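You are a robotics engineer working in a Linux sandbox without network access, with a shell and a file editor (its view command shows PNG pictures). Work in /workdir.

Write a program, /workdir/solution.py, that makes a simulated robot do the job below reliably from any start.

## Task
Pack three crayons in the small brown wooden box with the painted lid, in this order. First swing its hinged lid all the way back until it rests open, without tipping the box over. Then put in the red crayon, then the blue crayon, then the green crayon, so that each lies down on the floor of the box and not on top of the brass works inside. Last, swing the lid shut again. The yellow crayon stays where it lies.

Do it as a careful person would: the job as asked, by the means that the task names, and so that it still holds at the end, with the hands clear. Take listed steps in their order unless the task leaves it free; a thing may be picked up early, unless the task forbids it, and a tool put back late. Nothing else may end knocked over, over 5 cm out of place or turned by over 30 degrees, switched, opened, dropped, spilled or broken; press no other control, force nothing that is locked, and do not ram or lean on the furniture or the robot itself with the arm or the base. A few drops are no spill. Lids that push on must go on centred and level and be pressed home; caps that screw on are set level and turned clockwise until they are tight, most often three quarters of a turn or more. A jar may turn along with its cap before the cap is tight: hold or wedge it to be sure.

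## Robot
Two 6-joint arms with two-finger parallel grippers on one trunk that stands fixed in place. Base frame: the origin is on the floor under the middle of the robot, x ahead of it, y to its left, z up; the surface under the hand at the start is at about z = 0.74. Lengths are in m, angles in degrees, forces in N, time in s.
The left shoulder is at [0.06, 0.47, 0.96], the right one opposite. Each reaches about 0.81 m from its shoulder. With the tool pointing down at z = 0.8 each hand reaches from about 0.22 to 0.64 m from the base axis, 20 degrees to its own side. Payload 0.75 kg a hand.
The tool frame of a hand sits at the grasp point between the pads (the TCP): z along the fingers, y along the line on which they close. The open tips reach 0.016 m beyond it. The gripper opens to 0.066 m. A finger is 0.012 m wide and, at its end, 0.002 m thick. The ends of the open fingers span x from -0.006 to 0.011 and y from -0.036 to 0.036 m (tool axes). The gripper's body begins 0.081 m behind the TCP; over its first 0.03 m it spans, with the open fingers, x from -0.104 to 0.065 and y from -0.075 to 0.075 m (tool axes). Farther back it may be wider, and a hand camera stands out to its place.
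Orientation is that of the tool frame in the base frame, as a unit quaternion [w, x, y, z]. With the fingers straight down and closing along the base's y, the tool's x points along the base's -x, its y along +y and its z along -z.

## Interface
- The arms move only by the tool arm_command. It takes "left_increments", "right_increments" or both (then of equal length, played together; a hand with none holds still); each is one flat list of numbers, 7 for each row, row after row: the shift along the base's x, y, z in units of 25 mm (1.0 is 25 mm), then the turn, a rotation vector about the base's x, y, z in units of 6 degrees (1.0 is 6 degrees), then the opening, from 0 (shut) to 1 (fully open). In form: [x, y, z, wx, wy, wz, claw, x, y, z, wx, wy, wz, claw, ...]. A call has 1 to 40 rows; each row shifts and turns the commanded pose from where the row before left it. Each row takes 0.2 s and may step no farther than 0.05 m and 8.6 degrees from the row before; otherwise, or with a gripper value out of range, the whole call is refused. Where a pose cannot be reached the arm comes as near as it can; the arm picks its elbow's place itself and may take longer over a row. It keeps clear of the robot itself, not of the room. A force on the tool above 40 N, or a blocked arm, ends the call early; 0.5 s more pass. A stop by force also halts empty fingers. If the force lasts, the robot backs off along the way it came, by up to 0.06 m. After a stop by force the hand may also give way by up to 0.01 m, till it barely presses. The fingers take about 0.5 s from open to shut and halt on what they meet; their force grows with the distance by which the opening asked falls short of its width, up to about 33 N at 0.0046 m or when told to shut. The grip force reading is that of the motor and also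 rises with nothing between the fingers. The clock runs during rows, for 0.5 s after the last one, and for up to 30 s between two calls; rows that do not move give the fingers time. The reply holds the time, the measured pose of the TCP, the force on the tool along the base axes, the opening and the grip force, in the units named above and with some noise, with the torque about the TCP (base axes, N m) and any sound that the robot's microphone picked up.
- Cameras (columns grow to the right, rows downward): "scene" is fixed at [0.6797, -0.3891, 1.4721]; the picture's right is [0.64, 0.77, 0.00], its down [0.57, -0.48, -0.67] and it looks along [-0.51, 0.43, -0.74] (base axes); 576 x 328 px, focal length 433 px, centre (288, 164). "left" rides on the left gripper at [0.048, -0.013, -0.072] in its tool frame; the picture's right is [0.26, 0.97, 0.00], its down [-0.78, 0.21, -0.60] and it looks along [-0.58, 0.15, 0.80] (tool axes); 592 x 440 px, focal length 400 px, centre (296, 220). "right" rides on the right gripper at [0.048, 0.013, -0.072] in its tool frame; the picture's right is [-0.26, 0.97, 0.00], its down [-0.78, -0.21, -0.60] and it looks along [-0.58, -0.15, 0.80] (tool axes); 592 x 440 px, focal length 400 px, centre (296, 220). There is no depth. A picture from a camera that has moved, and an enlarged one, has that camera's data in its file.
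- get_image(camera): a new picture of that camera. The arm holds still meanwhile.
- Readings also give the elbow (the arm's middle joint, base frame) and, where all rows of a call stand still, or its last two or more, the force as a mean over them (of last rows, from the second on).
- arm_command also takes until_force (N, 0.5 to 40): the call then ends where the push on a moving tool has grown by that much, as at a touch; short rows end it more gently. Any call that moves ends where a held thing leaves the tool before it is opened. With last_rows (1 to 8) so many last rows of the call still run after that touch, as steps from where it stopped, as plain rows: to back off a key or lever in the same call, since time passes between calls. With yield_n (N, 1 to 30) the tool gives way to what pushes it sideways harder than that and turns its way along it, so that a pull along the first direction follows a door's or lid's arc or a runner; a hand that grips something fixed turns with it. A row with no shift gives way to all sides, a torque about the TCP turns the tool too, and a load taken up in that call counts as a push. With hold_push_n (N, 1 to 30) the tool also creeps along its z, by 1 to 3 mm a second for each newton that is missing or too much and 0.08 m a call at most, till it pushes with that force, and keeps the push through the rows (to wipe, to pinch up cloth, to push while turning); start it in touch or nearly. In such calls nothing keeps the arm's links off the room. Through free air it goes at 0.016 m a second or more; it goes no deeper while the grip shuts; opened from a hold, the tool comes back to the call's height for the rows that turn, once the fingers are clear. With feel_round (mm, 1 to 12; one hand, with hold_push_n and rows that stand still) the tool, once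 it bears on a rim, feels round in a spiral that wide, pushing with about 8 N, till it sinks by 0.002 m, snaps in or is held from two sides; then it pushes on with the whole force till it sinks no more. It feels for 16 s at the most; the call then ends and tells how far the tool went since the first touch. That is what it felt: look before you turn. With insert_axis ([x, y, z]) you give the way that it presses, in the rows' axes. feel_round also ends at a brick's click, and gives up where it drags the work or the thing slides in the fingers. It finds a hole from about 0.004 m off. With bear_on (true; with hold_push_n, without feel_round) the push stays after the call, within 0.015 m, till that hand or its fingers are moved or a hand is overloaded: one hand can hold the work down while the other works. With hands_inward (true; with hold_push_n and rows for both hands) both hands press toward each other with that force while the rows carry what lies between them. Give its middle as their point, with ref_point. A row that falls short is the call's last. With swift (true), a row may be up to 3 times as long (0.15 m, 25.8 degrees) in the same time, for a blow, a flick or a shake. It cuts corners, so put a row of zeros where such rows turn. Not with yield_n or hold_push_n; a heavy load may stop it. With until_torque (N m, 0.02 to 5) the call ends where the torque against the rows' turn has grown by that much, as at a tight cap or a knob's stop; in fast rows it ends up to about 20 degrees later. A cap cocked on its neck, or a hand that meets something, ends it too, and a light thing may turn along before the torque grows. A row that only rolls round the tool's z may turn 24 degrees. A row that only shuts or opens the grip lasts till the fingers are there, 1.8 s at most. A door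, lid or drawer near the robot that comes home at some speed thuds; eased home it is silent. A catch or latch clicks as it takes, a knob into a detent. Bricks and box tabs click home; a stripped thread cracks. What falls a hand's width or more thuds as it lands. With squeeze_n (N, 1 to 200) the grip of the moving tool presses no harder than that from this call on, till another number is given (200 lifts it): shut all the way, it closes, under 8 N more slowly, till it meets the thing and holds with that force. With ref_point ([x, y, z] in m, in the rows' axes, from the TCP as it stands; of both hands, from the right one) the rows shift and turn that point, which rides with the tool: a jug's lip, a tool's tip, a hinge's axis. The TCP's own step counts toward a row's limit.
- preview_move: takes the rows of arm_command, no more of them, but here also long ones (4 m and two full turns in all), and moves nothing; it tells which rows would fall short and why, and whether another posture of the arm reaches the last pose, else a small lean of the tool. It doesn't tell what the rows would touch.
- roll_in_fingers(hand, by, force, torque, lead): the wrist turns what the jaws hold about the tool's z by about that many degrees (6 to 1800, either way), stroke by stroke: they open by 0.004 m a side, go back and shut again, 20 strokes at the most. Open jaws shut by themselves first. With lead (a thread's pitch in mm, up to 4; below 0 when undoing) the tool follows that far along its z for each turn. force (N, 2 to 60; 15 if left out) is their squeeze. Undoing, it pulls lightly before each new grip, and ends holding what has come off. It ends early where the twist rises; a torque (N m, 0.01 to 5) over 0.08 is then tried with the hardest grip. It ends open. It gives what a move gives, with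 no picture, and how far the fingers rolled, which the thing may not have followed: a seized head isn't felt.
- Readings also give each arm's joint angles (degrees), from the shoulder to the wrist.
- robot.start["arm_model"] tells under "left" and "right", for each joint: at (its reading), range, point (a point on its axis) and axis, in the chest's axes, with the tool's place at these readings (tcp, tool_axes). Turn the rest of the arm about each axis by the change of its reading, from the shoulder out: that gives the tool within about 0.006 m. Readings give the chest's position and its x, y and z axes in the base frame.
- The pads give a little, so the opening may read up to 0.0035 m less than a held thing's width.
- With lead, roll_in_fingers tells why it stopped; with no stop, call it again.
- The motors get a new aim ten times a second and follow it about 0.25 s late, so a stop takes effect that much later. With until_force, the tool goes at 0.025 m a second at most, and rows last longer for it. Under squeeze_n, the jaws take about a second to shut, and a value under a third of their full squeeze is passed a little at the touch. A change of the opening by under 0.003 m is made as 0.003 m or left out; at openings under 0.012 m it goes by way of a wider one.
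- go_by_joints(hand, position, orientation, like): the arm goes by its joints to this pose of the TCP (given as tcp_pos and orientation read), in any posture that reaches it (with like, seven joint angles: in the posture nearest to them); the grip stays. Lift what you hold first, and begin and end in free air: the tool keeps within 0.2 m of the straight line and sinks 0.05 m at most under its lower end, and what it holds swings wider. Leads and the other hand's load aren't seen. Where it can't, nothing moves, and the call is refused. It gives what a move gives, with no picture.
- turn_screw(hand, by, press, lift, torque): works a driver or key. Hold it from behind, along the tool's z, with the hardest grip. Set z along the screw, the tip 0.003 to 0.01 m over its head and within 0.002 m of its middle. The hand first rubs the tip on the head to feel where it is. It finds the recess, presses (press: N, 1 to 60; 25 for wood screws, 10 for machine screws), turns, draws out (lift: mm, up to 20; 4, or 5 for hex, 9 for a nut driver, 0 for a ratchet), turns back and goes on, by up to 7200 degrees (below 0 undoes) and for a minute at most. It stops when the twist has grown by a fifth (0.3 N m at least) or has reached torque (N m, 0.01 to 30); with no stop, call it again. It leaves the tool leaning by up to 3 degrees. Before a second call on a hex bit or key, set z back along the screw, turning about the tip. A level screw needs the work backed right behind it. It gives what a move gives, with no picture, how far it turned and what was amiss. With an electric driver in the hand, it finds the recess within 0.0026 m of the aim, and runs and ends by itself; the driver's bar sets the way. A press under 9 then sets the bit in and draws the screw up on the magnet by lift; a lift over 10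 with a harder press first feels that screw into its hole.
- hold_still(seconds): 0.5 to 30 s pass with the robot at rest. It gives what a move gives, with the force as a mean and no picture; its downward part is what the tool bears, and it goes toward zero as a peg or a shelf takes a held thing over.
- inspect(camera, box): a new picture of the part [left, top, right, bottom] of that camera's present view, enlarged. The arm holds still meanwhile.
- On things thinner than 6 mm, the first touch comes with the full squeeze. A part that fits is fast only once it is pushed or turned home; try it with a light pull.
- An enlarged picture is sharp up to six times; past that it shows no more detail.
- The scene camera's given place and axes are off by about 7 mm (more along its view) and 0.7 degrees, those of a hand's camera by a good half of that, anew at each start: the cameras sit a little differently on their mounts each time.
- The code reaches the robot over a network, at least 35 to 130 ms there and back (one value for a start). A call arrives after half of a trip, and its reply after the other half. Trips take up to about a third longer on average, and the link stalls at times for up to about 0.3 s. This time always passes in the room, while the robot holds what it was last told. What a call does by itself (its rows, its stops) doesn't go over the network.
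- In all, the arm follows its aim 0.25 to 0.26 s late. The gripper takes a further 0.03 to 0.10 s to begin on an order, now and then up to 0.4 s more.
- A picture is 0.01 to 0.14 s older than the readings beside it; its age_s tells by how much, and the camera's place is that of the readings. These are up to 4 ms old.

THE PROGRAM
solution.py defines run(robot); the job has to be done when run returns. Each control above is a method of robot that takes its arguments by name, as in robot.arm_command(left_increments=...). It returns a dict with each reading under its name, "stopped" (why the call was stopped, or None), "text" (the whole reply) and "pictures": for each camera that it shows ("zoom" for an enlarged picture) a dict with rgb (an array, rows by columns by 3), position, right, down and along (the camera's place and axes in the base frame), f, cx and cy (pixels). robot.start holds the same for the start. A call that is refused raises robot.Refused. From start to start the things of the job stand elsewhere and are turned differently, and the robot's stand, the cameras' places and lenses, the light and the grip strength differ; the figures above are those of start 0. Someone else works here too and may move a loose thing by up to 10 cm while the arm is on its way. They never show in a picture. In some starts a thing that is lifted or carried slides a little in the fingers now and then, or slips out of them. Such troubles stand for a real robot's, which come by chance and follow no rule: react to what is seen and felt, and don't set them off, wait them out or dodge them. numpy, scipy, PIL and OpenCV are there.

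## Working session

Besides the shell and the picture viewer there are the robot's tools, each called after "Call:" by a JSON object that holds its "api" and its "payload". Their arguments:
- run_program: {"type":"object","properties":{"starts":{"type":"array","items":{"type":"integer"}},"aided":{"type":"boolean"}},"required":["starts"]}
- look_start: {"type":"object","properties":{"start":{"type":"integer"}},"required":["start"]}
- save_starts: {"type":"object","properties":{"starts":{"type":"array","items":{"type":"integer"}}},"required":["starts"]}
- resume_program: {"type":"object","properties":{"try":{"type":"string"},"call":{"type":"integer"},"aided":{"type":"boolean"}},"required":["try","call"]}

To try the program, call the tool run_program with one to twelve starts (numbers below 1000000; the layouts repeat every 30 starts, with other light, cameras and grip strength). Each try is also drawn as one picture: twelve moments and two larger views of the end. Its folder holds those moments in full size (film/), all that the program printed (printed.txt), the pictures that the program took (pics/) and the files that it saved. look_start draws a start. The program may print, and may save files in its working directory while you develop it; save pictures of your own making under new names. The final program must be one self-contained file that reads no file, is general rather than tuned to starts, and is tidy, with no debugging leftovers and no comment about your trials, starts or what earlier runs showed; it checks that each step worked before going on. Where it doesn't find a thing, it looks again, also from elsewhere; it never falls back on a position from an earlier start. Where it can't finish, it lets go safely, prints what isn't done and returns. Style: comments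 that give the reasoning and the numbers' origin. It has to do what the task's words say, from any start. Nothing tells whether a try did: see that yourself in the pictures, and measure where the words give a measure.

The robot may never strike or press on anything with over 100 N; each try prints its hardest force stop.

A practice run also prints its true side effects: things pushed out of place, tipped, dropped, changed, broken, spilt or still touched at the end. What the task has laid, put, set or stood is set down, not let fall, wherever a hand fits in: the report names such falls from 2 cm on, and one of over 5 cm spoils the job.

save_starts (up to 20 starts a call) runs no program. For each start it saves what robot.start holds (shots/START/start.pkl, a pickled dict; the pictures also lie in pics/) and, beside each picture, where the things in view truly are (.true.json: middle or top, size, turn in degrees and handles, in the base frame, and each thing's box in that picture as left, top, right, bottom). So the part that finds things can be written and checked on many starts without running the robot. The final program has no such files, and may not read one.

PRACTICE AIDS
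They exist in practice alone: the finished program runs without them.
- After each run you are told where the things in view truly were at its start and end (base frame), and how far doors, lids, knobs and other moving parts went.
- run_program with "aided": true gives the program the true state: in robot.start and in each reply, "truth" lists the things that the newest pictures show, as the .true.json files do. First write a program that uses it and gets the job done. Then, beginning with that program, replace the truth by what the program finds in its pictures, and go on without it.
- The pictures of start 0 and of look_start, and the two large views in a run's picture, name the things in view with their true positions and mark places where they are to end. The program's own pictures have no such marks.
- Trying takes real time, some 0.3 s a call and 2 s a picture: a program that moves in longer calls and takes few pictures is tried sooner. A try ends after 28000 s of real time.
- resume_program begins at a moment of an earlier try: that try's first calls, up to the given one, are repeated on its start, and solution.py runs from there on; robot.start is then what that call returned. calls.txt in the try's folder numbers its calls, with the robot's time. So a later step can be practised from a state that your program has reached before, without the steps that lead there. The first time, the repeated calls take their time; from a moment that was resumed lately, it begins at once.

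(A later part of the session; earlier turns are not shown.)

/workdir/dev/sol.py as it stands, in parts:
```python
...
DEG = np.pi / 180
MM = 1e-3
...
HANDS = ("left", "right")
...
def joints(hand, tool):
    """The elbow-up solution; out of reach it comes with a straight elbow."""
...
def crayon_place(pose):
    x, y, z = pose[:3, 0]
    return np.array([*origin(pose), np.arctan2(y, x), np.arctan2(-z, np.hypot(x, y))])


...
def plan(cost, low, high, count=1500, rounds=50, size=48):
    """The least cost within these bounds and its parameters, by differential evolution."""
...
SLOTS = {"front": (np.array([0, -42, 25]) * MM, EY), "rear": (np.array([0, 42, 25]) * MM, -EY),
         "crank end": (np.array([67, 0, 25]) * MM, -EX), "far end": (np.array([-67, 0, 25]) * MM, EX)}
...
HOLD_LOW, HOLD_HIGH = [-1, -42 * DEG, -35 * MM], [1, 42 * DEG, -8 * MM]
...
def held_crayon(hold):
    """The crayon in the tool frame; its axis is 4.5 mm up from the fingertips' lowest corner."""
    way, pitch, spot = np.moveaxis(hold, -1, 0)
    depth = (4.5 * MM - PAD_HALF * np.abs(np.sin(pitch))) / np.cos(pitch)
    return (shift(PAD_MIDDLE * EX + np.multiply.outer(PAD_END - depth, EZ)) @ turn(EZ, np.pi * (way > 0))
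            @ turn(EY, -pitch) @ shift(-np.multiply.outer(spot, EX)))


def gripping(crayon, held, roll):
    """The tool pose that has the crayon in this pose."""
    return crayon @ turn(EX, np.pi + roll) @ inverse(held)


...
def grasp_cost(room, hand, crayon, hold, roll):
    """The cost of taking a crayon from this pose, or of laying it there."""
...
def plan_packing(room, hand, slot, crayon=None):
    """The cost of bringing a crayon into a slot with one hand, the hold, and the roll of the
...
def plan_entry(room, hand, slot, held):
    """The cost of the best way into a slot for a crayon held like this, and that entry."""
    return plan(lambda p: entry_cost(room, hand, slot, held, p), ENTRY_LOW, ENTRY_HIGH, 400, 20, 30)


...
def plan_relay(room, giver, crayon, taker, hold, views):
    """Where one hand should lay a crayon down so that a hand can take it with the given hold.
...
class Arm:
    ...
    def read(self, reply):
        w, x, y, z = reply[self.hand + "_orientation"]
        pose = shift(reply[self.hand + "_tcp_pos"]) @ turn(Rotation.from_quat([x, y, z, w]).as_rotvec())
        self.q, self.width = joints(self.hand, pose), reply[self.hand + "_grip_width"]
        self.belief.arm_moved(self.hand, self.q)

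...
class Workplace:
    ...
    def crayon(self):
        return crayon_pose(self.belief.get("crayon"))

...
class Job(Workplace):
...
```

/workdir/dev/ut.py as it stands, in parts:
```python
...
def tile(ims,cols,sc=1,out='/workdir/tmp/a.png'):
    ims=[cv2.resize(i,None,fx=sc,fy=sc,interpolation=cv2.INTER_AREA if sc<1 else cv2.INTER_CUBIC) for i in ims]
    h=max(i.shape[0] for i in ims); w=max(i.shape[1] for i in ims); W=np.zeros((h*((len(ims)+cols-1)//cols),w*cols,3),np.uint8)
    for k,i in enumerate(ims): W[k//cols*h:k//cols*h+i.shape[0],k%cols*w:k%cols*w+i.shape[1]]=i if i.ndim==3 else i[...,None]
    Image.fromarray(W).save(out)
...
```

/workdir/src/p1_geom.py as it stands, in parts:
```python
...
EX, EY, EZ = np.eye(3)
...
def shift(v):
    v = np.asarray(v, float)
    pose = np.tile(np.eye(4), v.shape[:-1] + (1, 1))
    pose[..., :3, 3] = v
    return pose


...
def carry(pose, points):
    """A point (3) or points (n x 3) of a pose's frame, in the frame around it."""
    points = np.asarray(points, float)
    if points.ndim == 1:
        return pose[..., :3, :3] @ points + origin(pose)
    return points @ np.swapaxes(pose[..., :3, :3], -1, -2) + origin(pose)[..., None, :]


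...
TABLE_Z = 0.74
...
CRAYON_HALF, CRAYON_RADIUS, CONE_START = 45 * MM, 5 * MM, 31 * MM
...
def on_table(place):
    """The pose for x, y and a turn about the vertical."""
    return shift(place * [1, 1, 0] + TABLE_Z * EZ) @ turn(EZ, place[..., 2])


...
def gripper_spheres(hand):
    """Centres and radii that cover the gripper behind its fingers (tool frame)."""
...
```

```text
truly, parts that move: music box lid turns from 0 (shut) to 100 (open) degrees: -0 at the start, -0 to 100 on the way, -0 at the end; sewing run button slides from 0 (shut) to 3 (open) mm: -0 at the start, -0 to -0 on the way, -0 at the end; music box crank turns from 0 (shut) to 360 (open) degrees: -0 at the start, -0.1 to -0 on the way, -0.1 at the end; presser foot slides from 0 (shut) to 16 (open) mm: 0.3 at the start, 0.3 to 0.3 on the way, 0.3 at the end; winder cone turns from 0 (shut) to 360 (open) degrees: 0 at the start, 0 to 0 on the way, 0 at the end; wool winder crank turns from 0 (shut) to 360 (open) degrees: 0 at the start, 0 to 0 on the way, 0 at the end; lantern crank turns from 0 (shut) to 360 (open) degrees: -0 at the start, -0 to -0 on the way, -0 at the end; bobbin winder slides from 0 (shut) to 20 (open) mm: 0 at the start, 0 to 0 on the way, 0 at the end
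calls 198 cpu 134

start 10150: the program ran to its end; ended at 604 s after 210 calls; force stops 0; side effects: none; picture: runs/045_start10150/film.png
truly, at the start (base frame, m): music box lid middle [0.527, -0.074, 0.816], turned to -0.0 degrees (shut 0.0, open 100.0); wax crayon middle [0.304, -0.071, 0.745], turned -11.0 degrees; music box middle [0.527, -0.073, 0.775], turned -7.0 degrees; wax crayon middle [0.216, 0.229, 0.745], turned 66.0 degrees; wax crayon middle [0.247, 0.086, 0.745], turned -21.0 degrees; sewing run button middle [0.455, -0.26, 0.93], slid to -0.0 (shut 0.0, open 0.003); presser foot middle [0.521, -0.214, 0.858], slid to 0.0003 (shut 0.0, open 0.016); wax crayon middle [0.28, 0.27, 0.745], turned 90.0 degrees; wool ball middle [0.433, 0.274, 0.764], turned 91.0 degrees; wool ball middle [0.432, 0.368, 0.767], turned 90.0 degrees; sewing machine middle [0.502, -0.365, 0.876], turned -90.0 degrees; winder cone middle [0.58, 0.35, 0.825], turned to 0.0 degrees (shut 0.0, open 360.0); music box crank middle [0.625, -0.067, 0.769], turned to -0.0 degrees (shut 0.0, open 360.0); wool winder crank middle [0.528, 0.405, 0.795], turned to 0.0 degrees (shut 0.0, open 360.0); wool winder middle [0.58, 0.295, 0.765], turned -90.0 degrees; bobbin winder middle [0.51, -0.49, 1.014], slid to 0.0 (shut 0.0, open 0.02)
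truly, at the end (base frame, m): music box lid middle [0.527, -0.077, 0.816], turned to -0.0 degrees (shut 0.0, open 100.0); music box middle [0.527, -0.075, 0.775], turned -5.0 degrees; wax crayon middle [0.528, -0.117, 0.765], turned 84.0 degrees; bobbin winder middle [0.51, -0.49, 1.014], slid to 0.0 (shut 0.0, open 0.02); stitch dial middle [0.435, -0.515, 0.9], turned to 0.0 degrees (shut 0.0, open 180.0); sewing hand wheel middle [0.51, -0.584, 0.945], turned to 0.0 degrees (shut 0.0, open 360.0); sewing machine middle [0.502, -0.365, 0.876], turned -90.0 degrees; sewing needle bar middle [0.504, -0.255, 0.875], slid to 0.0004 (shut 0.0, open 0.022); sewing machine switch middle [0.406, -0.515, 0.77], turned to -10.0 degrees (shut -10.0, open 10.0); wax crayon middle [0.28, 0.27, 0.745], turned 90.0 degrees; wool ball middle [0.433, 0.274, 0.764], turned 91.0 degrees; presser foot middle [0.521, -0.214, 0.858], slid to 0.0003 (shut 0.0, open 0.016); cotton reel middle [0.34, -0.65, 0.762], turned 90.0 degrees; cotton reel middle [0.39, -0.65, 0.762], turned 90.0 degrees; cotton reel middle [0.44, -0.65, 0.762], turned 90.0 degrees; cotton reel middle [0.49, -0.65, 0.762], turned 90.0 degrees
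truly, parts that move: music box lid turns from 0 (shut) to 100 (open) degrees: -0 at the start, -0 to 100 on the way, -0 at the end; sewing run button slides from 0 (shut) to 3 (open) mm: -0 at the start, -0 to -0 on the way, -0 at the end; presser foot slides from 0 (shut) to 16 (open) mm: 0.3 at the start, 0.3 to 0.3 on the way, 0.3 at the end; winder cone turns from 0 (shut) to 360 (open) degrees: 0 at the start, 0 to 0 on the way, 0 at the end; music box crank turns from 0 (shut) to 360 (open) degrees: -0 at the start, -0 to -0 on the way, 0 at the end; wool winder crank turns from 0 (shut) to 360 (open) degrees: 0 at the start, 0 to 0 on the way, 0 at the end; bobbin winder slides from 0 (shut) to 20 (open) mm: 0 at the start, 0 to 0 on the way, 0 at the end; stitch dial turns from 0 (shut) to 180 (open) degrees: 0 at the start, 0 to 0 on the way, 0 at the end
calls 211 cpu 142

start 10181: the program ran to its end; ended at 564 s after 225 calls; force stops 10, the hardest at 40 N; side effects: none; picture: runs/045_start10181/film.png
truly, at the start (base frame, m): music box lid middle [0.493, 0.111, 0.816], turned to -0.0 degrees (shut 0.0, open 100.0); wax crayon middle [0.341, -0.172, 0.745], turned 160.0 degrees; music box middle [0.494, 0.112, 0.775], turned -25.0 degrees; wax crayon middle [0.288, 0.188, 0.745], turned 8.0 degrees; wax crayon middle [0.3, -0.005, 0.745], turned -92.0 degrees; wax crayon middle [0.38, 0.27, 0.745], turned 90.0 degrees; wool ball middle [0.533, 0.274, 0.764], turned 91.0 degrees; sewing run button middle [0.555, -0.26, 0.93], slid to -0.0 (shut 0.0, open 0.003); wool ball middle [0.532, 0.368, 0.767], turned 90.0 degrees; music box crank middle [0.589, 0.088, 0.769], turned to -0.0 degrees (shut 0.0, open 360.0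); winder cone middle [0.68, 0.35, 0.825], turned to 0.0 degrees (shut 0.0, open 360.0); wool winder crank middle [0.628, 0.405, 0.795], turned to 0.0 degrees (shut 0.0, open 360.0); presser foot middle [0.621, -0.214, 0.858], slid to 0.0003 (shut 0.0, open 0.016); wool winder middle [0.68, 0.295, 0.765], turned -90.0 degrees
truly, at the end (base frame, m): music box lid middle [0.495, 0.111, 0.816], turned to -0.0 degrees (shut 0.0, open 100.0); wax crayon middle [0.435, 0.14, 0.765], turned 154.0 degrees; music box middle [0.496, 0.113, 0.775], turned -26.0 degrees; wax crayon middle [0.473, 0.078, 0.765], turned 64.0 degrees; stitch dial middle [0.535, -0.515, 0.9], turned to 0.0 degrees (shut 0.0, open 180.0); sewing hand wheel middle [0.61, -0.584, 0.945], turned to 0.0 degrees (shut 0.0, open 360.0); sewing machine middle [0.602, -0.365, 0.876], turned -90.0 degrees; wax crayon middle [0.38, 0.27, 0.745], turned 90.0 degrees; sewing machine switch middle [0.506, -0.515, 0.77], turned to -10.0 degrees (shut -10.0, open 10.0); wool ball middle [0.532, 0.368, 0.767], turned 90.0 degrees; cotton reel middle [0.44, -0.65, 0.762], turned 90.0 degrees; wool ball middle [0.533, 0.274, 0.764], turned 91.0 degrees; presser foot middle [0.621, -0.214, 0.858], slid to 0.0003 (shut 0.0, open 0.016); cotton reel middle [0.49, -0.65, 0.762], turned 90.0 degrees
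truly, parts that move: music box lid turns from 0 (shut) to 100 (open) degrees: -0 at the start, -0 to 100 on the way, -0 at the end; sewing run button slides from 0 (shut) to 3 (open) mm: -0 at the start, -0 to -0 on the way, -0 at the end; music box crank turns from 0 (shut) to 360 (open) degrees: -0 at the start, -0.1 to -0 on the way, -0.1 at the end; winder cone turns from 0 (shut) to 360 (open) degrees: 0 at the start, 0 to 0 on the way, 0 at the end; wool winder crank turns from 0 (shut) to 360 (open) degrees: 0 at the start, 0 to 0 on the way, 0 at the end; presser foot slides from 0 (shut) to 16 (open) mm: 0.3 at the start, 0.3 to 0.3 on the way, 0.3 at the end; stitch dial turns from 0 (shut) to 180 (open) degrees: 0 at the start, 0 to 0 on the way, 0 at the end; sewing hand wheel turns from 0 (shut) to 360 (open) degrees: 0 at the start, 0 to 0 on the way, 0 at the end
Setback: stopped in row 5 (right hand): the force on the tool passed its limit at 40 N (the readings are from after the
Setback: stopped in row 4 (right hand): the force on the tool passed its limit at 40 N (the readings are from after the
calls 226 cpu 108

start 10212: the program ran to its end; ended at 776 s after 166 calls; force stops 0; side effects: none; picture: runs/045_start10212/film.png
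truly, at the start (base frame, m): music box lid middle [0.547, 0.028, 0.816], turned to -0.0 degrees (shut 0.0, open 100.0); wax crayon middle [0.221, -0.127, 0.745], turned -107.0 degrees; music box middle [0.546, 0.027, 0.775], turned 116.0 degrees; wax crayon middle [0.253, 0.315, 0.745], turned -94.0 degrees; wax crayon middle [0.286, 0.11, 0.745], turned 123.0 degrees; presser foot middle [0.521, -0.214, 0.858], slid to 0.0003 (shut 0.0, open 0.016); wax crayon middle [0.28, 0.27, 0.745], turned 90.0 degrees; music box crank middle [0.488, 0.106, 0.769], turned to -0.0 degrees (shut 0.0, open 360.0); wool ball middle [0.433, 0.274, 0.764], turned 91.0 degrees; wool ball middle [0.431, 0.368, 0.767], turned 90.0 degrees
truly, at the end (base frame, m): music box lid middle [0.477, -0.011, 0.866], turned to 100.0 degrees (shut 0.0, open 100.0); wax crayon middle [0.221, -0.127, 0.745], turned -107.0 degrees; music box middle [0.537, 0.027, 0.775], turned 122.0 degrees; wax crayon middle [0.253, 0.315, 0.745], turned -94.0 degrees; wax crayon middle [0.286, 0.11, 0.745], turned 123.0 degrees; bobbin winder middle [0.51, -0.49, 1.014], slid to 0.0 (shut 0.0, open 0.02); stitch dial middle [0.435, -0.515, 0.9], turned to 0.0 degrees (shut 0.0, open 180.0); sewing hand wheel middle [0.51, -0.583, 0.945], turned to 0.0 degrees (shut 0.0, open 360.0); sewing machine middle [0.503, -0.365, 0.876], turned -90.0 degrees; sewing needle bar middle [0.504, -0.255, 0.875], slid to 0.0004 (shut 0.0, open 0.022); sewing machine switch middle [0.406, -0.515, 0.77], turned to -10.0 degrees (shut -10.0, open 10.0); presser foot middle [0.521, -0.214, 0.858], slid to 0.0003 (shut 0.0, open 0.016); wax crayon middle [0.28, 0.27, 0.745], turned 90.0 degrees; wool ball middle [0.433,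 0.274, 0.764], turned 91.0 degrees; cotton reel middle [0.34, -0.65, 0.762], turned 90.0 degrees; cotton reel middle [0.39, -0.65, 0.762], turned 90.0 degrees
truly, parts that move: music box lid turns from 0 (shut) to 100 (open) degrees: -0 at the start, -0 to 100 on the way, 100 at the end; presser foot slides from 0 (shut) to 16 (open) mm: 0.3 at the start, 0.3 to 0.3 on the way, 0.3 at the end; music box crank turns from 0 (shut) to 360 (open) degrees: -0 at the start, -0 to -0 on the way, -0 at the end; winder cone turns from 0 (shut) to 360 (open) degrees: 0 at the start, 0 to 0 on the way, 0 at the end; lantern switch turns from -10 (shut) to 10 (open) degrees: -10 at the start, -10 to -10 on the way, -10 at the end; bobbin winder slides from 0 (shut) to 20 (open) mm: 0 at the start, 0 to 0 on the way, 0 at the end; stitch dial turns from 0 (shut) to 180 (open) degrees: 0 at the start, 0 to 0 on the way, 0 at the end; wool winder crank turns from 0 (shut) to 360 (open) degrees: 0 at the start, 0 to 0 on the way, 0 at the end
Setback: no hand can bring the red crayon into the box
Setback: no hand can bring the red crayon into the box
Setback: no hand can bring the red crayon into the box
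Setback: no hand can bring the red crayon into the box
Setback: no hand can bring the red crayon into the box
Setback: no hand can bring the red crayon into the box
Setback: no hand can bring the red crayon into the box
Setback: no hand can bring the red crayon into the box
Setback: no hand can bring the red crayon into the box
Setback: no hand can bring the red crayon into the box
Setback: no hand can bring the red crayon into the box
Setback: no hand can bring the red crayon into the box
Setback: no hand can bring the red crayon into the box
Setback: no hand can bring the red crayon into the box
Setback: no hand can bring the red crayon into the box
Setback: no hand can bring the red crayon into the box
Setback: no hand can bring the red crayon into the box
Setback: no hand can bring the red crayon into the box
Not done: pack the red crayon, pack the blue crayon, pack the green crayon, shut the lid
calls 167 cpu 438

start 10243: the program ran to its end; ended at 572 s after 205 calls; force stops 0; side effects: none; picture: runs/045_start10243/film.png
truly, at the start (base frame, m): music box lid middle [0.568, -0.117, 0.816], turned to -0.0 degrees (shut 0.0, open 100.0); wax crayon middle [0.402, -0.172, 0.745], turned 66.0 degrees; music box middle [0.568, -0.116, 0.775], turned 13.0 degrees; wax crayon middle [0.386, 0.138, 0.745], turned -98.0 degrees; wax crayon middle [0.319, -0.139, 0.745], turned -164.0 degrees; wax crayon middle [0.38, 0.17, 0.745], turned 90.0 degrees; wool ball middle [0.533, 0.174, 0.764], turned 91.0 degrees; wool ball middle [0.532, 0.268, 0.767], turned 90.0 degrees; sewing run button middle [0.555, -0.36, 0.93], slid to -0.0 (shut 0.0, open 0.003); music box crank middle [0.658, -0.077, 0.769], turned to -0.0 degrees (shut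 0.0, open 360.0); winder cone middle [0.68, 0.25, 0.825], turned to 0.0 degrees (shut 0.0, open 360.0); wool winder crank middle [0.628, 0.305, 0.795], turned to 0.0 degrees (shut 0.0, open 360.0)
truly, at the end (base frame, m): music box lid middle [0.563, -0.119, 0.816], turned to -0.0 degrees (shut 0.0, open 100.0); wax crayon middle [0.498, -0.132, 0.765], turned -170.0 degrees; music box middle [0.563, -0.118, 0.775], turned 10.0 degrees; wax crayon middle [0.556, -0.079, 0.765], turned 100.0 degrees; wax crayon middle [0.564, -0.16, 0.765], turned 100.0 degrees; sewing run button middle [0.555, -0.36, 0.93], slid to -0.0 (shut 0.0, open 0.003); stitch dial middle [0.535, -0.615, 0.9], turned to 0.0 degrees (shut 0.0, open 180.0); cotton patch middle [0.42, 0.45, 0.74], its own corners [[0.32, 0.55, 0.74], [0.32, 0.35, 0.74], [0.52, 0.35, 0.74], [0.52, 0.55, 0.74]], 100% lying open; sewing machine middle [0.602, -0.465, 0.876], turned -90.0 degrees; presser foot middle [0.621, -0.314, 0.858], slid to 0.0003 (shut 0.0, open 0.016); sewing machine switch middle [0.506, -0.615, 0.77], turned to -10.0 degrees (shut -10.0, open 10.0); wool ball middle [0.532, 0.268, 0.767], turned 90.0 degrees; wax crayon middle [0.38, 0.17, 0.745], turned 90.0 degrees
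truly, parts that move: music box lid turns from 0 (shut) to 100 (open) degrees: -0 at the start, -0 to 100 on the way, -0 at the end; sewing run button slides from 0 (shut) to 3 (open) mm: -0 at the start, -0 to -0 on the way, -0 at the end; music box crank turns from 0 (shut) to 360 (open) degrees: -0 at the start, -0 to -0 on the way, -0 at the end; winder cone turns from 0 (shut) to 360 (open) degrees: 0 at the start, 0 to 0 on the way, 0 at the end; wool winder crank turns from 0 (shut) to 360 (open) degrees: 0 at the start, 0 to 0 on the way, 0 at the end; presser foot slides from 0 (shut) to 16 (open) mm: 0.3 at the start, 0.3 to 0.3 on the way, 0.3 at the end; bobbin winder slides from 0 (shut) to 20 (open) mm: 0 at the start, 0 to 0 on the way, 0 at the end; sewing machine switch turns from -10 (shut) to 10 (open) degrees: -10 at the start, -10 to -10 on the way, -10 at the end
calls 206 cpu 123

start 10274: the program ran to its end; ended at 619 s after 222 calls; force stops 0; side effects: none; picture: runs/045_start10274/film.png
truly, at the start (base frame, m): music box lid middle [0.573, -0.067, 0.816], turned to -0.0 degrees (shut 0.0, open 100.0); wax crayon middle [0.3, -0.278, 0.745], turned -91.0 degrees; music box middle [0.572, -0.066, 0.775], turned 27.0 degrees; wax crayon middle [0.261, 0.143, 0.745], turned -138.0 degrees; wax crayon middle [0.316, -0.122, 0.745], turned -51.0 degrees; sewing run button middle [0.505, -0.31, 0.93], slid to -0.0 (shut 0.0, open 0.003); wax crayon middle [0.33, 0.22, 0.745], turned 90.0 degrees; wool ball middle [0.483, 0.224, 0.764], turned 91.0 degrees; presser foot middle [0.571, -0.264, 0.858], slid to 0.0003 (shut 0.0, open 0.016); wool ball middle [0.481, 0.318, 0.767], turned 90.0 degrees
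truly, at the end (base frame, m): music box lid middle [0.568, -0.068, 0.816], turned to -0.0 degrees (shut 0.0, open 100.0); wax crayon middle [0.507, -0.094, 0.765], turned -157.0 degrees; music box middle [0.567, -0.066, 0.775], turned 23.0 degrees; wax crayon middle [0.552, -0.029, 0.765], turned 114.0 degrees; bobbin winder middle [0.56, -0.54, 1.014], slid to 0.0 (shut 0.0, open 0.02); stitch dial middle [0.485, -0.565, 0.9], turned to 0.0 degrees (shut 0.0, open 180.0); sewing machine middle [0.553, -0.415, 0.876], turned -90.0 degrees; sewing hand wheel middle [0.56, -0.633, 0.945], turned to 0.0 degrees (shut 0.0, open 360.0); cotton patch middle [0.37, 0.5, 0.74], its own corners [[0.27, 0.6, 0.74], [0.27, 0.4, 0.74], [0.47, 0.4, 0.74], [0.47, 0.6, 0.74]], 100% lying open; sewing machine switch middle [0.456, -0.565, 0.77], turned to -10.0 degrees (shut -10.0, open 10.0); presser foot middle [0.571, -0.264, 0.858], slid to 0.0003 (shut 0.0, open 0.016); wool ball middle [0.481, 0.318, 0.767], turned 90.0 degrees; wax crayon middle [0.33, 0.22, 0.745], turned 90.0 degrees; wool winder crank middle [0.578, 0.355, 0.795], turned to 0.0 degrees (shut 0.0, open 360.0); wool ball middle [0.483, 0.224, 0.764], turned 91.0 degrees; lantern crank middle [0.559, 0.55, 0.769], turned to -0.0 degrees (shut 0.0, open 360.0)
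truly, parts that move: music box lid turns from 0 (shut) to 100 (open) degrees: -0 at the start, -0 to 100 on the way, -0 at the end; sewing run button slides from 0 (shut) to 3 (open) mm: -0 at the start, -0 to -0 on the way, -0 at the end; presser foot slides from 0 (shut) to 16 (open) mm: 0.3 at the start, 0.3 to 0.3 on the way, 0.3 at the end; wool winder crank turns from 0 (shut) to 360 (open) degrees: 0 at the start, 0 to 0 on the way, 0 at the end; lantern crank turns from 0 (shut) to 360 (open) degrees: -0 at the start, -0 to -0 on the way, -0 at the end; winder cone turns from 0 (shut) to 360 (open) degrees: 0 at the start, 0 to 0 on the way, 0 at the end; stitch dial turns from 0 (shut) to 180 (open) degrees: 0 at the start, 0 to 0 on the way, 0 at the end; sewing machine switch turns from -10 (shut) to 10 (open) degrees: -10 at the start, -10 to -10 on the way, -10 at the end
calls 223 cpu 145

start 10307: the program ran to its end; ended at 626 s after 207 calls; force stops 1, the hardest at 40 N; side effects: none; picture: runs/045_start10307/film.png
truly, at the start (base frame, m): music box lid middle [0.585, -0.05, 0.816], turned to -0.0 degrees (shut 0.0, open 100.0); wax crayon middle [0.276, -0.11, 0.745], turned 11.0 degrees; music box middle [0.584, -0.049, 0.775], turned 38.0 degrees; wax crayon middle [0.262, 0.107, 0.745], turned -170.0 degrees; wax crayon middle [0.295, -0.002, 0.745], turned 99.0 degrees; sewing run button middle [0.505, -0.26, 0.93], slid to -0.0 (shut 0.0, open 0.003); presser foot middle [0.571, -0.214, 0.858], slid to 0.0003 (shut 0.0, open 0.016); wax crayon middle [0.33, 0.27, 0.745], turned 90.0 degrees; wool ball middle [0.483, 0.274, 0.764], turned 91.0 degrees; sewing machine middle [0.552, -0.365, 0.876], turned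 -90.0 degrees; music box crank middle [0.648, 0.025, 0.769], turned to -0.0 degrees (shut 0.0, open 360.0); wool ball middle [0.482, 0.368, 0.767], turned 90.0 degrees; bobbin winder middle [0.56, -0.49, 1.014], slid to 0.0 (shut 0.0, open 0.02); stitch dial middle [0.485, -0.515, 0.9], turned to 0.0 degrees (shut 0.0, open 180.0); winder cone middle [0.63, 0.35, 0.825], turned to 0.0 degrees (shut 0.0, open 360.0)
truly, at the end (base frame, m): music box lid middle [0.578, -0.029, 0.816], turned to -0.0 degrees (shut 0.0, open 100.0); wax crayon middle [0.519, -0.06, 0.765], turned -152.0 degrees; music box middle [0.577, -0.028, 0.775], turned 28.0 degrees; wax crayon middle [0.599, -0.064, 0.765], turned 118.0 degrees; wax crayon middle [0.555, 0.006, 0.765], turned 117.0 degrees; bobbin winder middle [0.56, -0.49, 1.014], slid to 0.0 (shut 0.0, open 0.02); stitch dial middle [0.485, -0.515, 0.9], turned to 0.0 degrees (shut 0.0, open 180.0); sewing hand wheel middle [0.56, -0.584, 0.945], turned to 0.0 degrees (shut 0.0, open 360.0); sewing machine middle [0.552, -0.365, 0.876], turned -90.0 degrees; sewing machine switch middle [0.456, -0.515, 0.77], turned to -10.0 degrees (shut -10.0, open 10.0); sewing needle bar middle [0.554, -0.255, 0.875], slid to 0.0004 (shut 0.0, open 0.022); wax crayon middle [0.33, 0.27, 0.745], turned 90.0 degrees; cotton reel middle [0.39, -0.65, 0.762], turned 90.0 degrees; presser foot middle [0.571, -0.214, 0.858], slid to 0.0003 (shut 0.0, open 0.016); cotton reel middle [0.44, -0.65, 0.762], turned 90.0 degrees
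truly, parts that move: music box lid turns from 0 (shut) to 100 (open) degrees: -0 at the start, -0 to 100 on the way, -0 at the end; sewing run button slides from 0 (shut) to 3 (open) mm: -0 at the start, -0 to -0 on the way, -0 at the end; presser foot slides from 0 (shut) to 16 (open) mm: 0.3 at the start, 0.3 to 0.3 on the way, 0.3 at the end; music box crank turns from 0 (shut) to 360 (open) degrees: -0 at the start, -0.2 to -0 on the way, -0.2 at the end; bobbin winder slides from 0 (shut) to 20 (open) mm: 0 at the start, 0 to 0 on the way, 0 at the end; stitch dial turns from 0 (shut) to 180 (open) degrees: 0 at the start, 0 to 0 on the way, 0 at the end; winder cone turns from 0 (shut) to 360 (open) degrees: 0 at the start, 0 to 0 on the way, 0 at the end; wool winder crank turns from 0 (shut) to 360 (open) degrees: 0 at the start, 0 to 0 on the way, 0 at the end
calls 208 cpu 146

start 10341: the program ran to its end; ended at 584 s after 202 calls; force stops 0; side effects: none; picture: runs/045_start10341/film.png
truly, at the start (base frame, m): music box lid middle [0.532, -0.002, 0.816], turned to -0.0 degrees (shut 0.0, open 100.0); wax crayon middle [0.258, -0.102, 0.745], turned -6.0 degrees; music box middle [0.531, -0.003, 0.775], turned 146.0 degrees; wax crayon middle [0.324, 0.201, 0.745], turned 6.0 degrees; wax crayon middle [0.257, 0.186, 0.745], turned 164.0 degrees; sewing run button middle [0.505, -0.21, 0.93], slid to -0.0 (shut 0.0, open 0.003); music box crank middle [0.441, 0.036, 0.769], turned to -0.0 degrees (shut 0.0, open 360.0); wax crayon middle [0.33, 0.32, 0.745], turned 90.0 degrees; wool ball middle [0.483, 0.324, 0.764], turned 91.0 degrees; presser foot middle [0.571, -0.164, 0.858], slid to 0.0003 (shut 0.0, open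 0.016); wool ball middle [0.482, 0.418, 0.767], turned 90.0 degrees; sewing machine middle [0.552, -0.315, 0.876], turned -90.0 degrees
truly, at the end (base frame, m): music box lid middle [0.528, -0.003, 0.816], turned to -0.0 degrees (shut 0.0, open 100.0); wax crayon middle [0.472, 0.032, 0.765], turned -32.0 degrees; music box middle [0.528, -0.004, 0.775], turned 149.0 degrees; wax crayon middle [0.55, 0.03, 0.765], turned 59.0 degrees; stitch dial middle [0.485, -0.465, 0.9], turned to 0.0 degrees (shut 0.0, open 180.0); bobbin winder middle [0.56, -0.44, 1.014], slid to 0.0 (shut 0.0, open 0.02); sewing hand wheel middle [0.56, -0.534, 0.945], turned to 0.0 degrees (shut 0.0, open 360.0); wax crayon middle [0.33, 0.32, 0.745], turned 90.0 degrees; sewing machine middle [0.552, -0.315, 0.876], turned -90.0 degrees; sewing machine switch middle [0.456, -0.465, 0.77], turned to -10.0 degrees (shut -10.0, open 10.0); wool ball middle [0.482, 0.418, 0.767], turned 90.0 degrees; wool ball middle [0.483, 0.324, 0.764], turned 91.0 degrees; cotton reel middle [0.39, -0.6, 0.762], turned 90.0 degrees; cotton patch middle [0.37, 0.6, 0.74], its own corners [[0.27, 0.7, 0.74], [0.27, 0.5, 0.74], [0.47, 0.5, 0.74], [0.47, 0.7, 0.74]], 100% lying open; cotton reel middle [0.44, -0.6, 0.762], turned 90.0 degrees; wool winder crank middle [0.578, 0.455, 0.795], turned to 0.0 degrees (shut 0.0, open 360.0)
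truly, parts that move: music box lid turns from 0 (shut) to 100 (open) degrees: -0 at the start, -0 to 100 on the way, -0 at the end; sewing run button slides from 0 (shut) to 3 (open) mm: -0 at the start, -0 to -0 on the way, -0 at the end; music box crank turns from 0 (shut) to 360 (open) degrees: -0 at the start, -0.1 to -0 on the way, -0.1 at the end; presser foot slides from 0 (shut) to 16 (open) mm: 0.3 at the start, 0.3 to 0.3 on the way, 0.3 at the end; wool winder crank turns from 0 (shut) to 360 (open) degrees: 0 at the start, 0 to 0 on the way, 0 at the end; winder cone turns from 0 (shut) to 360 (open) degrees: 0 at the start, 0 to 0 on the way, 0 at the end; sewing machine switch turns from -10 (shut) to 10 (open) degrees: -10 at the start, -10 to -10 on the way, -10 at the end; stitch dial turns from 0 (shut) to 180 (open) degrees: 0 at the start, 0 to 0 on the way, 0 at the end
calls 203 cpu 138

start 10375: the program ran to its end; ended at 638 s after 223 calls; force stops 0; side effects: none; picture: runs/045_start10375/film.png
truly, at the start (base frame, m): music box lid middle [0.569, 0.063, 0.816], turned to -0.0 degrees (shut 0.0, open 100.0); wax crayon middle [0.383, -0.16, 0.745], turned -87.0 degrees; music box middle [0.568, 0.062, 0.775], turned 143.0 degrees; wax crayon middle [0.29, 0.229, 0.745], turned -29.0 degrees; wax crayon middle [0.365, 0.156, 0.745], turned 5.0 degrees; sewing run button middle [0.555, -0.16, 0.93], slid to -0.0 (shut 0.0, open 0.003); sewing needle bar middle [0.604, -0.155, 0.875], slid to 0.0004 (shut 0.0, open 0.022); presser foot middle [0.621, -0.114, 0.858], slid to 0.0003 (shut 0.0, open 0.016); music box crank middle [0.48, 0.106, 0.769], turned to -0.0 degrees (shut 0.0, open 360.0); sewing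 machine middle [0.603, -0.265, 0.876], turned -90.0 degrees; stitch dial middle [0.535, -0.415, 0.9], turned to 0.0 degrees (shut 0.0, open 180.0); bobbin winder middle [0.61, -0.39, 1.014], slid to 0.0 (shut 0.0, open 0.02); wax crayon middle [0.38, 0.37, 0.745], turned 90.0 degrees
truly, at the end (base frame, m): music box lid middle [0.562, 0.062, 0.816], turned to -0.0 degrees (shut 0.0, open 100.0); music box middle [0.561, 0.061, 0.775], turned 146.0 degrees; wax crayon middle [0.534, 0.03, 0.765], turned 56.0 degrees; stitch dial middle [0.535, -0.415, 0.9], turned to 0.0 degrees (shut 0.0, open 180.0); wax crayon middle [0.38, 0.37, 0.745], turned 90.0 degrees; sewing hand wheel middle [0.61, -0.483, 0.945], turned to 0.0 degrees (shut 0.0, open 360.0); cotton reel middle [0.44, -0.55, 0.762], turned 90.0 degrees; sewing machine switch middle [0.506, -0.415, 0.77], turned to -10.0 degrees (shut -10.0, open 10.0); wool ball middle [0.531, 0.468, 0.767], turned 90.0 degrees; wool ball middle [0.533, 0.374, 0.764], turned 91.0 degrees; sewing run button middle [0.555, -0.16, 0.93], slid to -0.0 (shut 0.0, open 0.003); cotton reel middle [0.49, -0.55, 0.762], turned 90.0 degrees; sewing machine middle [0.603, -0.265, 0.876], turned -90.0 degrees; cotton reel middle [0.54, -0.55, 0.762], turned 90.0 degrees; wool winder crank middle [0.628, 0.505, 0.795], turned to 0.0 degrees (shut 0.0, open 360.0)
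truly, parts that move: music box lid turns from 0 (shut) to 100 (open) degrees: -0 at the start, -0 to 100 on the way, -0 at the end; sewing run button slides from 0 (shut) to 3 (open) mm: -0 at the start, -0 to -0 on the way, -0 at the end; sewing needle bar slides from 0 (shut) to 22 (open) mm: 0.4 at the start, 0.4 to 0.4 on the way, 0.4 at the end; presser foot slides from 0 (shut) to 16 (open) mm: 0.3 at the start, 0.3 to 0.3 on the way, 0.3 at the end; music box crank turns from 0 (shut) to 360 (open) degrees: -0 at the start, -0.1 to -0 on the way, -0.1 at the end; stitch dial turns from 0 (shut) to 180 (open) degrees: 0 at the start, 0 to 0 on the way, 0 at the end; bobbin winder slides from 0 (shut) to 20 (open) mm: 0 at the start, 0 to 0 on the way, 0 at the end; sewing hand wheel turns from 0 (shut) to 360 (open) degrees: 0 at the start, 0 to 0 on the way, 0 at the end
Setback: the box has been moved
Setback: the box has been moved
Setback: the box has been moved
calls 224 cpu 181
```

```bash
cd /workdir; awk '$1>=9 && $1<=62' runs/045_start10212/notes.txt | grep -v -E "track|snap|locate" | cut -c1-170
```

```text
  9 machine[0.508 -0.353 0.525]
  9 notice red 0.979 [0.221 -0.125 0.745 6.01 0]
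  9 notice blue 1 [0.247 0.319 0.745 -0.0593 0]
  9 notice green 0.923 [0.283 0.113 0.745 3.75 0]
  9 notice yellow 1 [0.275 0.275 0.745 3.16 0]
  9 ## Done: find the box
  9    pinch left 2.55 [-13 28 -97 6 0 -45 11 -87 6 4]
  9    pinch right 13.9 [-52 -14 -88 6 11 -75 3 -91 4 10]
  9 plan lid True left 2.85 9.81e-10 55
 13   far 1.61 0.677 0.668
 13 machine[0.516 -0.367 0.525]
 13    pinch left 2.76 [-16 28 -97 6 1 -40 14 -88 5 6]
 13    pinch right 12.7 [-53 -7 -90 6 13 -45 3 -88 3 4]
 13 plan lid True left 2.76 0.0532 55
 22 tab width 0.0374 miss [1.6 -1.3 1.6] 0.6 F [-15.9 11.6 0.5]
 30   far 1.19 0.828 0.825
 30   far 1.03 0 0.825
 30 machine[0.514 -0.367 0.525]
 30    push left 0.123 [35 41 -96 24 -28 4 21 -3 0 -30]
 30 plan lid False left 0.123 54.1 100
 38 pushed miss [2.9 2.5 -1.6] 0.2 F [-12.9 17.4 -2.3]
 44 machine[0.511 -0.368 0.525]
 44 ## Done: open the lid
 51 notice red 1 [0.22 -0.126 0.745 5.95 0]
 51 on table red 1 inbox [37.5 348 5 -139 -0] err [-2.6 2.4 0] yaw -1 dip -0/0
 51 notice blue 0 None
 51 notice yellow 0 None
 51 notice green 0 None
 51    press left crank end 0.465 [12 4.77 -90.4 7.78 66]
 51    press right crank end 31.8 [-32.1 -10.8 -50 3.74 66]
 51    press left far end 253 [-30.4 25 50 10 28]
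 51    press right far end 5.45 [-19.6 -4.58 78.5 0.698 66]
 51 direct red 18.9 left crank end [-0.829 -13.1 -25.7] -24.2
 53 relay 10.6 right left [-0.932 -11.7 3.03] -3.29 [0.308 -0.0217 0.745 -1.91 -0]
 53 ## Setback: no hand can bring the red crayon into the box
 55 notice red 1 [0.218 -0.126 0.745 5.99 0]
 55 on table red 1 inbox [38.2 348 5 -139 -0] err [-2.9 3 0] yaw -1 dip -0/0
 55 notice blue 0 None
 55 notice yellow 0 None
 55 notice green 0 None
 55    press left crank end 0.464 [12.5 4.65 -90 7.78 66]
 55    press right crank end 32.7 [-35.9 -7.79 -50.4 -4.08 66]
 55    press left far end 253 [-30.5 25 50 10 28]
 55    press right far end 5.65 [-19.6 -4.55 76.6 0.818 66]
 55 direct red 19.5 left crank end [-0.713 -13.2 -25.9] -24.2
 57 relay 11.6 right left [-0.766 -11.8 3.28] -3.24 [0.307 -0.0206 0.745 -1.91 -0]
 57 ## Setback: no hand can bring the red crayon into the box
 59 notice red 1 [0.218 -0.125 0.745 5.98 0]
 59 on table red 1 inbox [38.2 349 5 -139 -0] err [-3.1 2.8 0] yaw -1 dip -0/0
 59 notice blue 0 None
 59 notice yellow 0 None
 59 notice green 0 None
 59    press left crank end 0.465 [12.5 4.85 -90.7 7.98 66]
 59    press right crank end 32.6 [-35.3 -8.88 -50.1 -2.99 66]
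 59    press left far end 253 [-30.5 25 50 10 28]
 59    press right far end 5.38 [-19.3 -4.61 78.7 1.05 66]
 59 direct red 19.7 left crank end [-0.24 -12.8 -25.5] -24.4
 61 relay 11 right left [-0.611 -11.6 3.41] -3.28 [0.308 -0.0209 0.745 -1.92 -0]
 61 ## Setback: no hand can bring the red crayon into the box
```

View /workdir/runs/045_start10212/film.png

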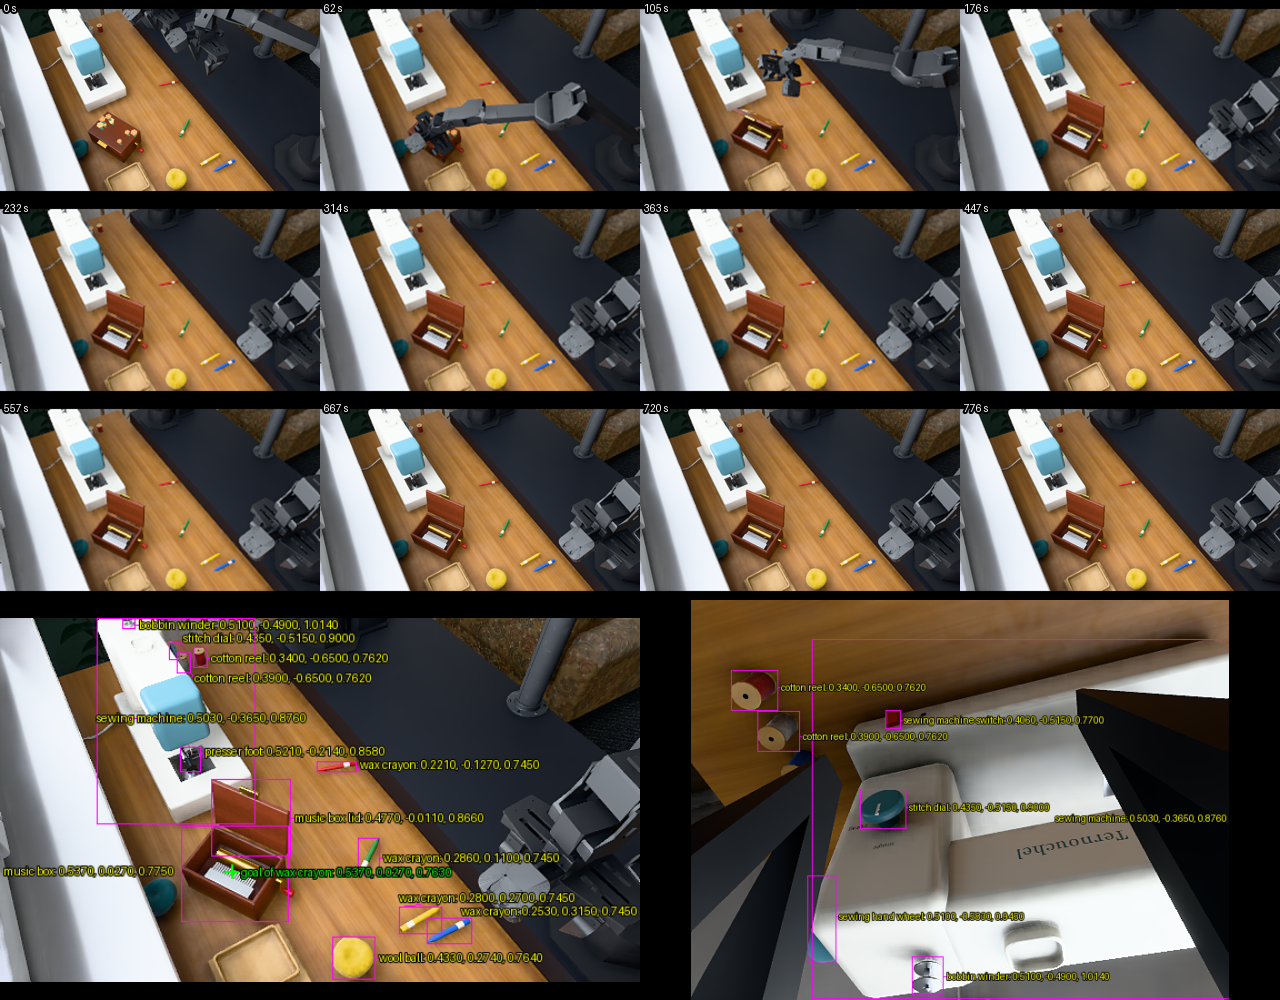

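```bash
cd /workdir/dev; grep -n "DECK" ../src/*.py; grep -E "direct red|relay" ../runs/0*_start{12,1932}/notes.txt | cut -c1-170| head -20; cat > t_rel.py <<'E'
import pickle,sys,time
import sol
from sol import *
sol.note=lambda *a,**k:None
S=pickle.load(open('/workdir/runs/045_start10212/states.pkl','rb')); print(list(S))
job=Job.__new__(Job); job.__dict__.update(S[53])
np.set_printoptions(precision=2,suppress=True,linewidth=170)
room=job.room('red'); c=job.crayon()
for h in HANDS:
    v,p=plan(lambda p:grasp_cost(room,h,c,p[:,:3],p[:,3]),[*HOLD_LOW,-35*DEG],[1,42*DEG,.04,35*DEG]); T=gripping(c,held_crayon(p[:3]),p[3])
    print(h,v,p/[1,DEG,MM,DEG],joints(h,T)/DEG)
    for s in SLOTS:
        v,hold,roll=plan_packing(room,h,s); print('  ',s,round(v,2),hold/[1,DEG,MM])
v,hold,_=plan_packing(room,'left','crank end')
v,h0,roll,spot=plan_relay(room,'right',c,'left',hold,job.overviews); print(v,h0/[1,DEG,MM],roll,crayon_place(spot))
z=np.zeros(1)
print(grasp_cost(room,'right',c,h0[None],z+roll),grasp_cost(room,'right',spot,h0[None],z),grasp_cost(room,'left',spot,hold[None],z))
print(joints('right',gripping(c,held_crayon(h0),roll))/DEG)
E
OMP_NUM_THREADS=1 python t_rel.py
```

```text
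../src/p1_geom.py:195:DECK = block((-250, 185), (-620, 620), (780, 835))
../src/p4_belief.py:128:    cover(lattice(DECK, (8, 20, 2)))
../src/p5_plan.py:91:        risk += danger(np.minimum(*gaps(np.eye(4), from_cuboids(DECK))) - 8 * MM, 5 * MM)
../runs/027_start12/notes.txt: 57 direct red 4.76 left rear [-0.432 -9.34 -10.7] -19.2
../runs/027_start12/notes.txt: 59 relay 1.58 right left [-0.186 -13.7 3.49] -3.54 [0.37 -0.0277 0.745 -1.48 -0]
../runs/027_start12/notes.txt: 76 direct red 0.486 left front [-0.865 1.24 -35] 0.646
../runs/027_start12/notes.txt:138 relay 12.8 left left [-0.899 3.77 -21.9] -0.00914 [0.316 0.169 0.745 -2.79 -0]
../runs/039_start1932/notes.txt: 53 direct red 4.36 left rear [-0.8 -9.98 -11.7] -19.3
../runs/039_start1932/notes.txt: 55 relay 0.884 right left [-0.778 -11.8 2.16] -3.14 [0.314 -0.0291 0.745 -1.19 -0]
../runs/039_start1932/notes.txt: 70 direct red 0.583 left front [0.675 4.3 -35] -0.286
[9, 13, 25, 39, 44, 53, 57, 61, 74, 78, 82, 95, 99, 103, 116, 120, 124, 137, 141, 145, 158, 162]
left 1.8735206553366759 [ -0.67  -9.35  -7.05 -16.09] [-69.96  64.19  43.38 -18.82  66.64 135.92]
   front 0.37 [ -0.62   3.48 -35.  ]
   rear 0.41 [ -0.09  -3.03 -35.  ]
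   crank end 1.2 [  0.67  30.01 -35.  ]
   far end 12.52 [  0.93  19.06 -35.  ]
right 0.4130493548361185 [ -0.9  -13.33   3.38  -2.3 ] [  58.42   31.49  109.35   17.39   45.92 -116.28]
   front 20.99 [  0.34  13.6  -34.96]
   rear 20.05 [  0.56  42.   -32.6 ]
   crank end 49.05 [  0.89  42.   -35.  ]
   far end 32.87 [ -0.77  42.   -35.  ]
10.622402903071237 [ -0.54 -11.74   2.86] -0.06242288601329517 [ 0.34 -0.04  0.74 -1.64 -0.  ]
[0.43] [0.25] [9.92]
[  59.46   31.74  108.57   14.72   46.72 -113.04]
```

```bash
cd /workdir/dev; sed -n 165,200p ../src/p1_geom.py; cat > t_rel2.py <<'E'
exec(open('t_rel.py').read().split('for h in HANDS')[0])
for way in (-1,1):
  for pitch in (-42,-30,-20,0,20,25,30,42):
    T=gripping(shift([.3,0,.745]),held_crayon(np.array([way,pitch*DEG,-.035])),0); s=gripper_spheres('left')
    print(way,pitch,round(((carry(T,s[:,:3])[:,2]-s[:,3]).min()-TABLE_Z)*1000),end=' | ')
    hold=np.array([way,pitch*DEG,-.035])
    v,p=plan(lambda p:grasp_cost(room,'left',on_table(p)@shift(CRAYON_RADIUS*EZ),np.tile(hold,(len(p),1)),np.zeros(len(p))),[.29,-.2,-4],[.55,.25,4],500,15)
    print('grasp',round(v,2),p,'entry',plan_entry(room,'left','crank end',held_crayon(hold)))
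E
OMP_NUM_THREADS=1 python t_rel2.py
```

```text
# Box frame: origin on the table under the box's middle, x along the hinge
# towards the crank, y towards the hinge, z up. Lid and tab are given shut.
TABLE_Z = 0.74
BODY = block((-80, 80), (-55, 55), (0, 70))
HOLLOW = block((-72, 72), (-47, 47), (20, 70))
LID = block((-80.2, 80.2), (-55.2, 55.3), (70.5, 81))
TAB = block((-19.6, 19.6), (-68.2, -55), (74, 79.5))
COMB = block((-49.3, 49.3), (-34.2, -12), (31, 34))
WORKS = block((-50, 50), (-34, 5), (20, 34))
BARREL_AXIS, BARREL_RADIUS, BARREL_HALF = np.array([0, 18, 38]) * MM, 13 * MM, 50 * MM
HINGE = np.array([0, 55.2, 69.8]) * MM
LID_OPEN = 100 * DEG
ROUNDING = {"body": 4 * MM, "lid": 4.2 * MM, "tab": 2.4 * MM}

# Crayon frame: origin in its middle, x towards the point.
CRAYON_HALF, CRAYON_RADIUS, CONE_START = 45 * MM, 5 * MM, 31 * MM
CRAYON = block((-45, 45), (-5, 5), (-5, 5))
BAND = np.array([-31.8, -17.8]) * MM

# The sewing machine, from the table under its middle with y towards its blue head.
MACHINE_BED = block((-90, 90), (-200, 205), (0, 60))
MACHINE_HEAD = block((-45, 45), (73, 145), (135, 255))
MACHINE_FRAME = block((-55, 55), (-200, 145), (60, 265))
MACHINE_LEVER = block((5, 35), (120, 185), (110, 140))
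# It stands square on the table, so it also tells where the window sill overhangs from behind.
SILL = block((160, 900), (-2000, 2000), (245, 325))
WALL = block((230, 900), (-2000, 2000), (0, 2000))

# The robot's own deck (base frame), and a finger from its pad's plane outward (tool frame).
DECK = block((-250, 185), (-620, 620), (780, 835))
FINGER_END = np.array([(8, 0, 16), (-1.8, 0, 16), (8, 2, 16), (-1.8, 2, 16)]) * MM
FINGER_WAIST = np.array([(24, 5.5, -44), (-23, 5, -44), (20.2, 27.8, -44), (-18, 27.8, -44)]) * MM
FINGER_ROOT = np.array([(26, 8, -60), (-23, 8, -81), (26, 38, -62), (-18, 42, -81)]) * MM


[9, 13, 25, 39, 44, 53, 57, 61, 74, 78, 82, 95, 99, 103, 116, 120, 124, 137, 141, 145, 158, 162]
-1 -42 29 | grasp 38.92 [0.4  0.23 3.64] entry (np.float64(82.88686977914506), array([-0.93,  0.42, -0.57,  0.05]))
-1 -30 49 | grasp 9.73 [0.36 0.22 3.99] entry (np.float64(38.87812615786868), array([-0.19,  0.72, -0.51,  0.05]))
-1 -20 63 | grasp 0.64 [ 0.35  0.21 -2.  ] entry (np.float64(7.649882491091171), array([-0.36,  0.72, -0.42,  0.05]))
-1 0 84 | grasp 0.06 [ 0.37  0.18 -2.85] entry (np.float64(2.4836776192465555), array([-0.81,  0.75, -0.29,  0.05]))
-1 20 64 | grasp 0.5 [0.29 0.2  3.62] entry (np.float64(1.3246916776656987), array([-0.59,  0.71, -0.2 ,  0.05]))
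-1 25 54 | grasp 3.33 [ 0.33  0.25 -2.31] entry (np.float64(1.180321179022099), array([ 1.  ,  0.72, -0.19,  0.05]))
-1 30 43 | grasp 17.49 [ 0.34  0.25 -2.17] entry (np.float64(1.1569299853694848), array([ 0.45,  0.74, -0.18,  0.05]))
-1 42 15 | grasp 59.36 [ 0.35  0.25 -1.78] entry (np.float64(1.352485907227062), array([-0.97,  0.83, -0.17,  0.05]))
1 -42 15 | grasp 59.51 [0.31 0.23 1.04] entry (np.float64(118.13038477307961), array([ 1.  ,  0.42, -0.7 ,  0.05]))
1 -30 43 | grasp 17.64 [0.29 0.23 0.53] entry (np.float64(68.47394452789634), array([ 1.  ,  0.42, -0.41,  0.04]))
1 -20 64 | grasp 0.65 [0.32 0.23 0.21] entry (np.float64(32.978494802472966), array([ 1.  ,  0.42, -0.24,  0.05]))
1 0 84 | grasp 0.21 [ 0.39  0.2  -2.55] entry (np.float64(2.6429371824615373), array([ 0.07,  0.75, -0.29,  0.05]))
1 20 63 | grasp 0.79 [0.34 0.22 3.89] entry (np.float64(1.3726564527210958), array([-1.  ,  0.71, -0.2 ,  0.05]))
1 25 56 | grasp 2.49 [ 0.36  0.25 -2.17] entry (np.float64(1.1682043692003496), array([ 0.9 ,  0.7 , -0.18,  0.05]))
1 30 49 | grasp 9.88 [0.39 0.24 0.73] entry (np.float64(1.0361212916294746), array([-0.18,  0.7 , -0.17,  0.05]))
1 42 29 | grasp 39.07 [ 0.35  0.12 -1.85] entry (np.float64(1.2340458940888763), array([ 0.3 ,  0.81, -0.18,  0.05]))
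```

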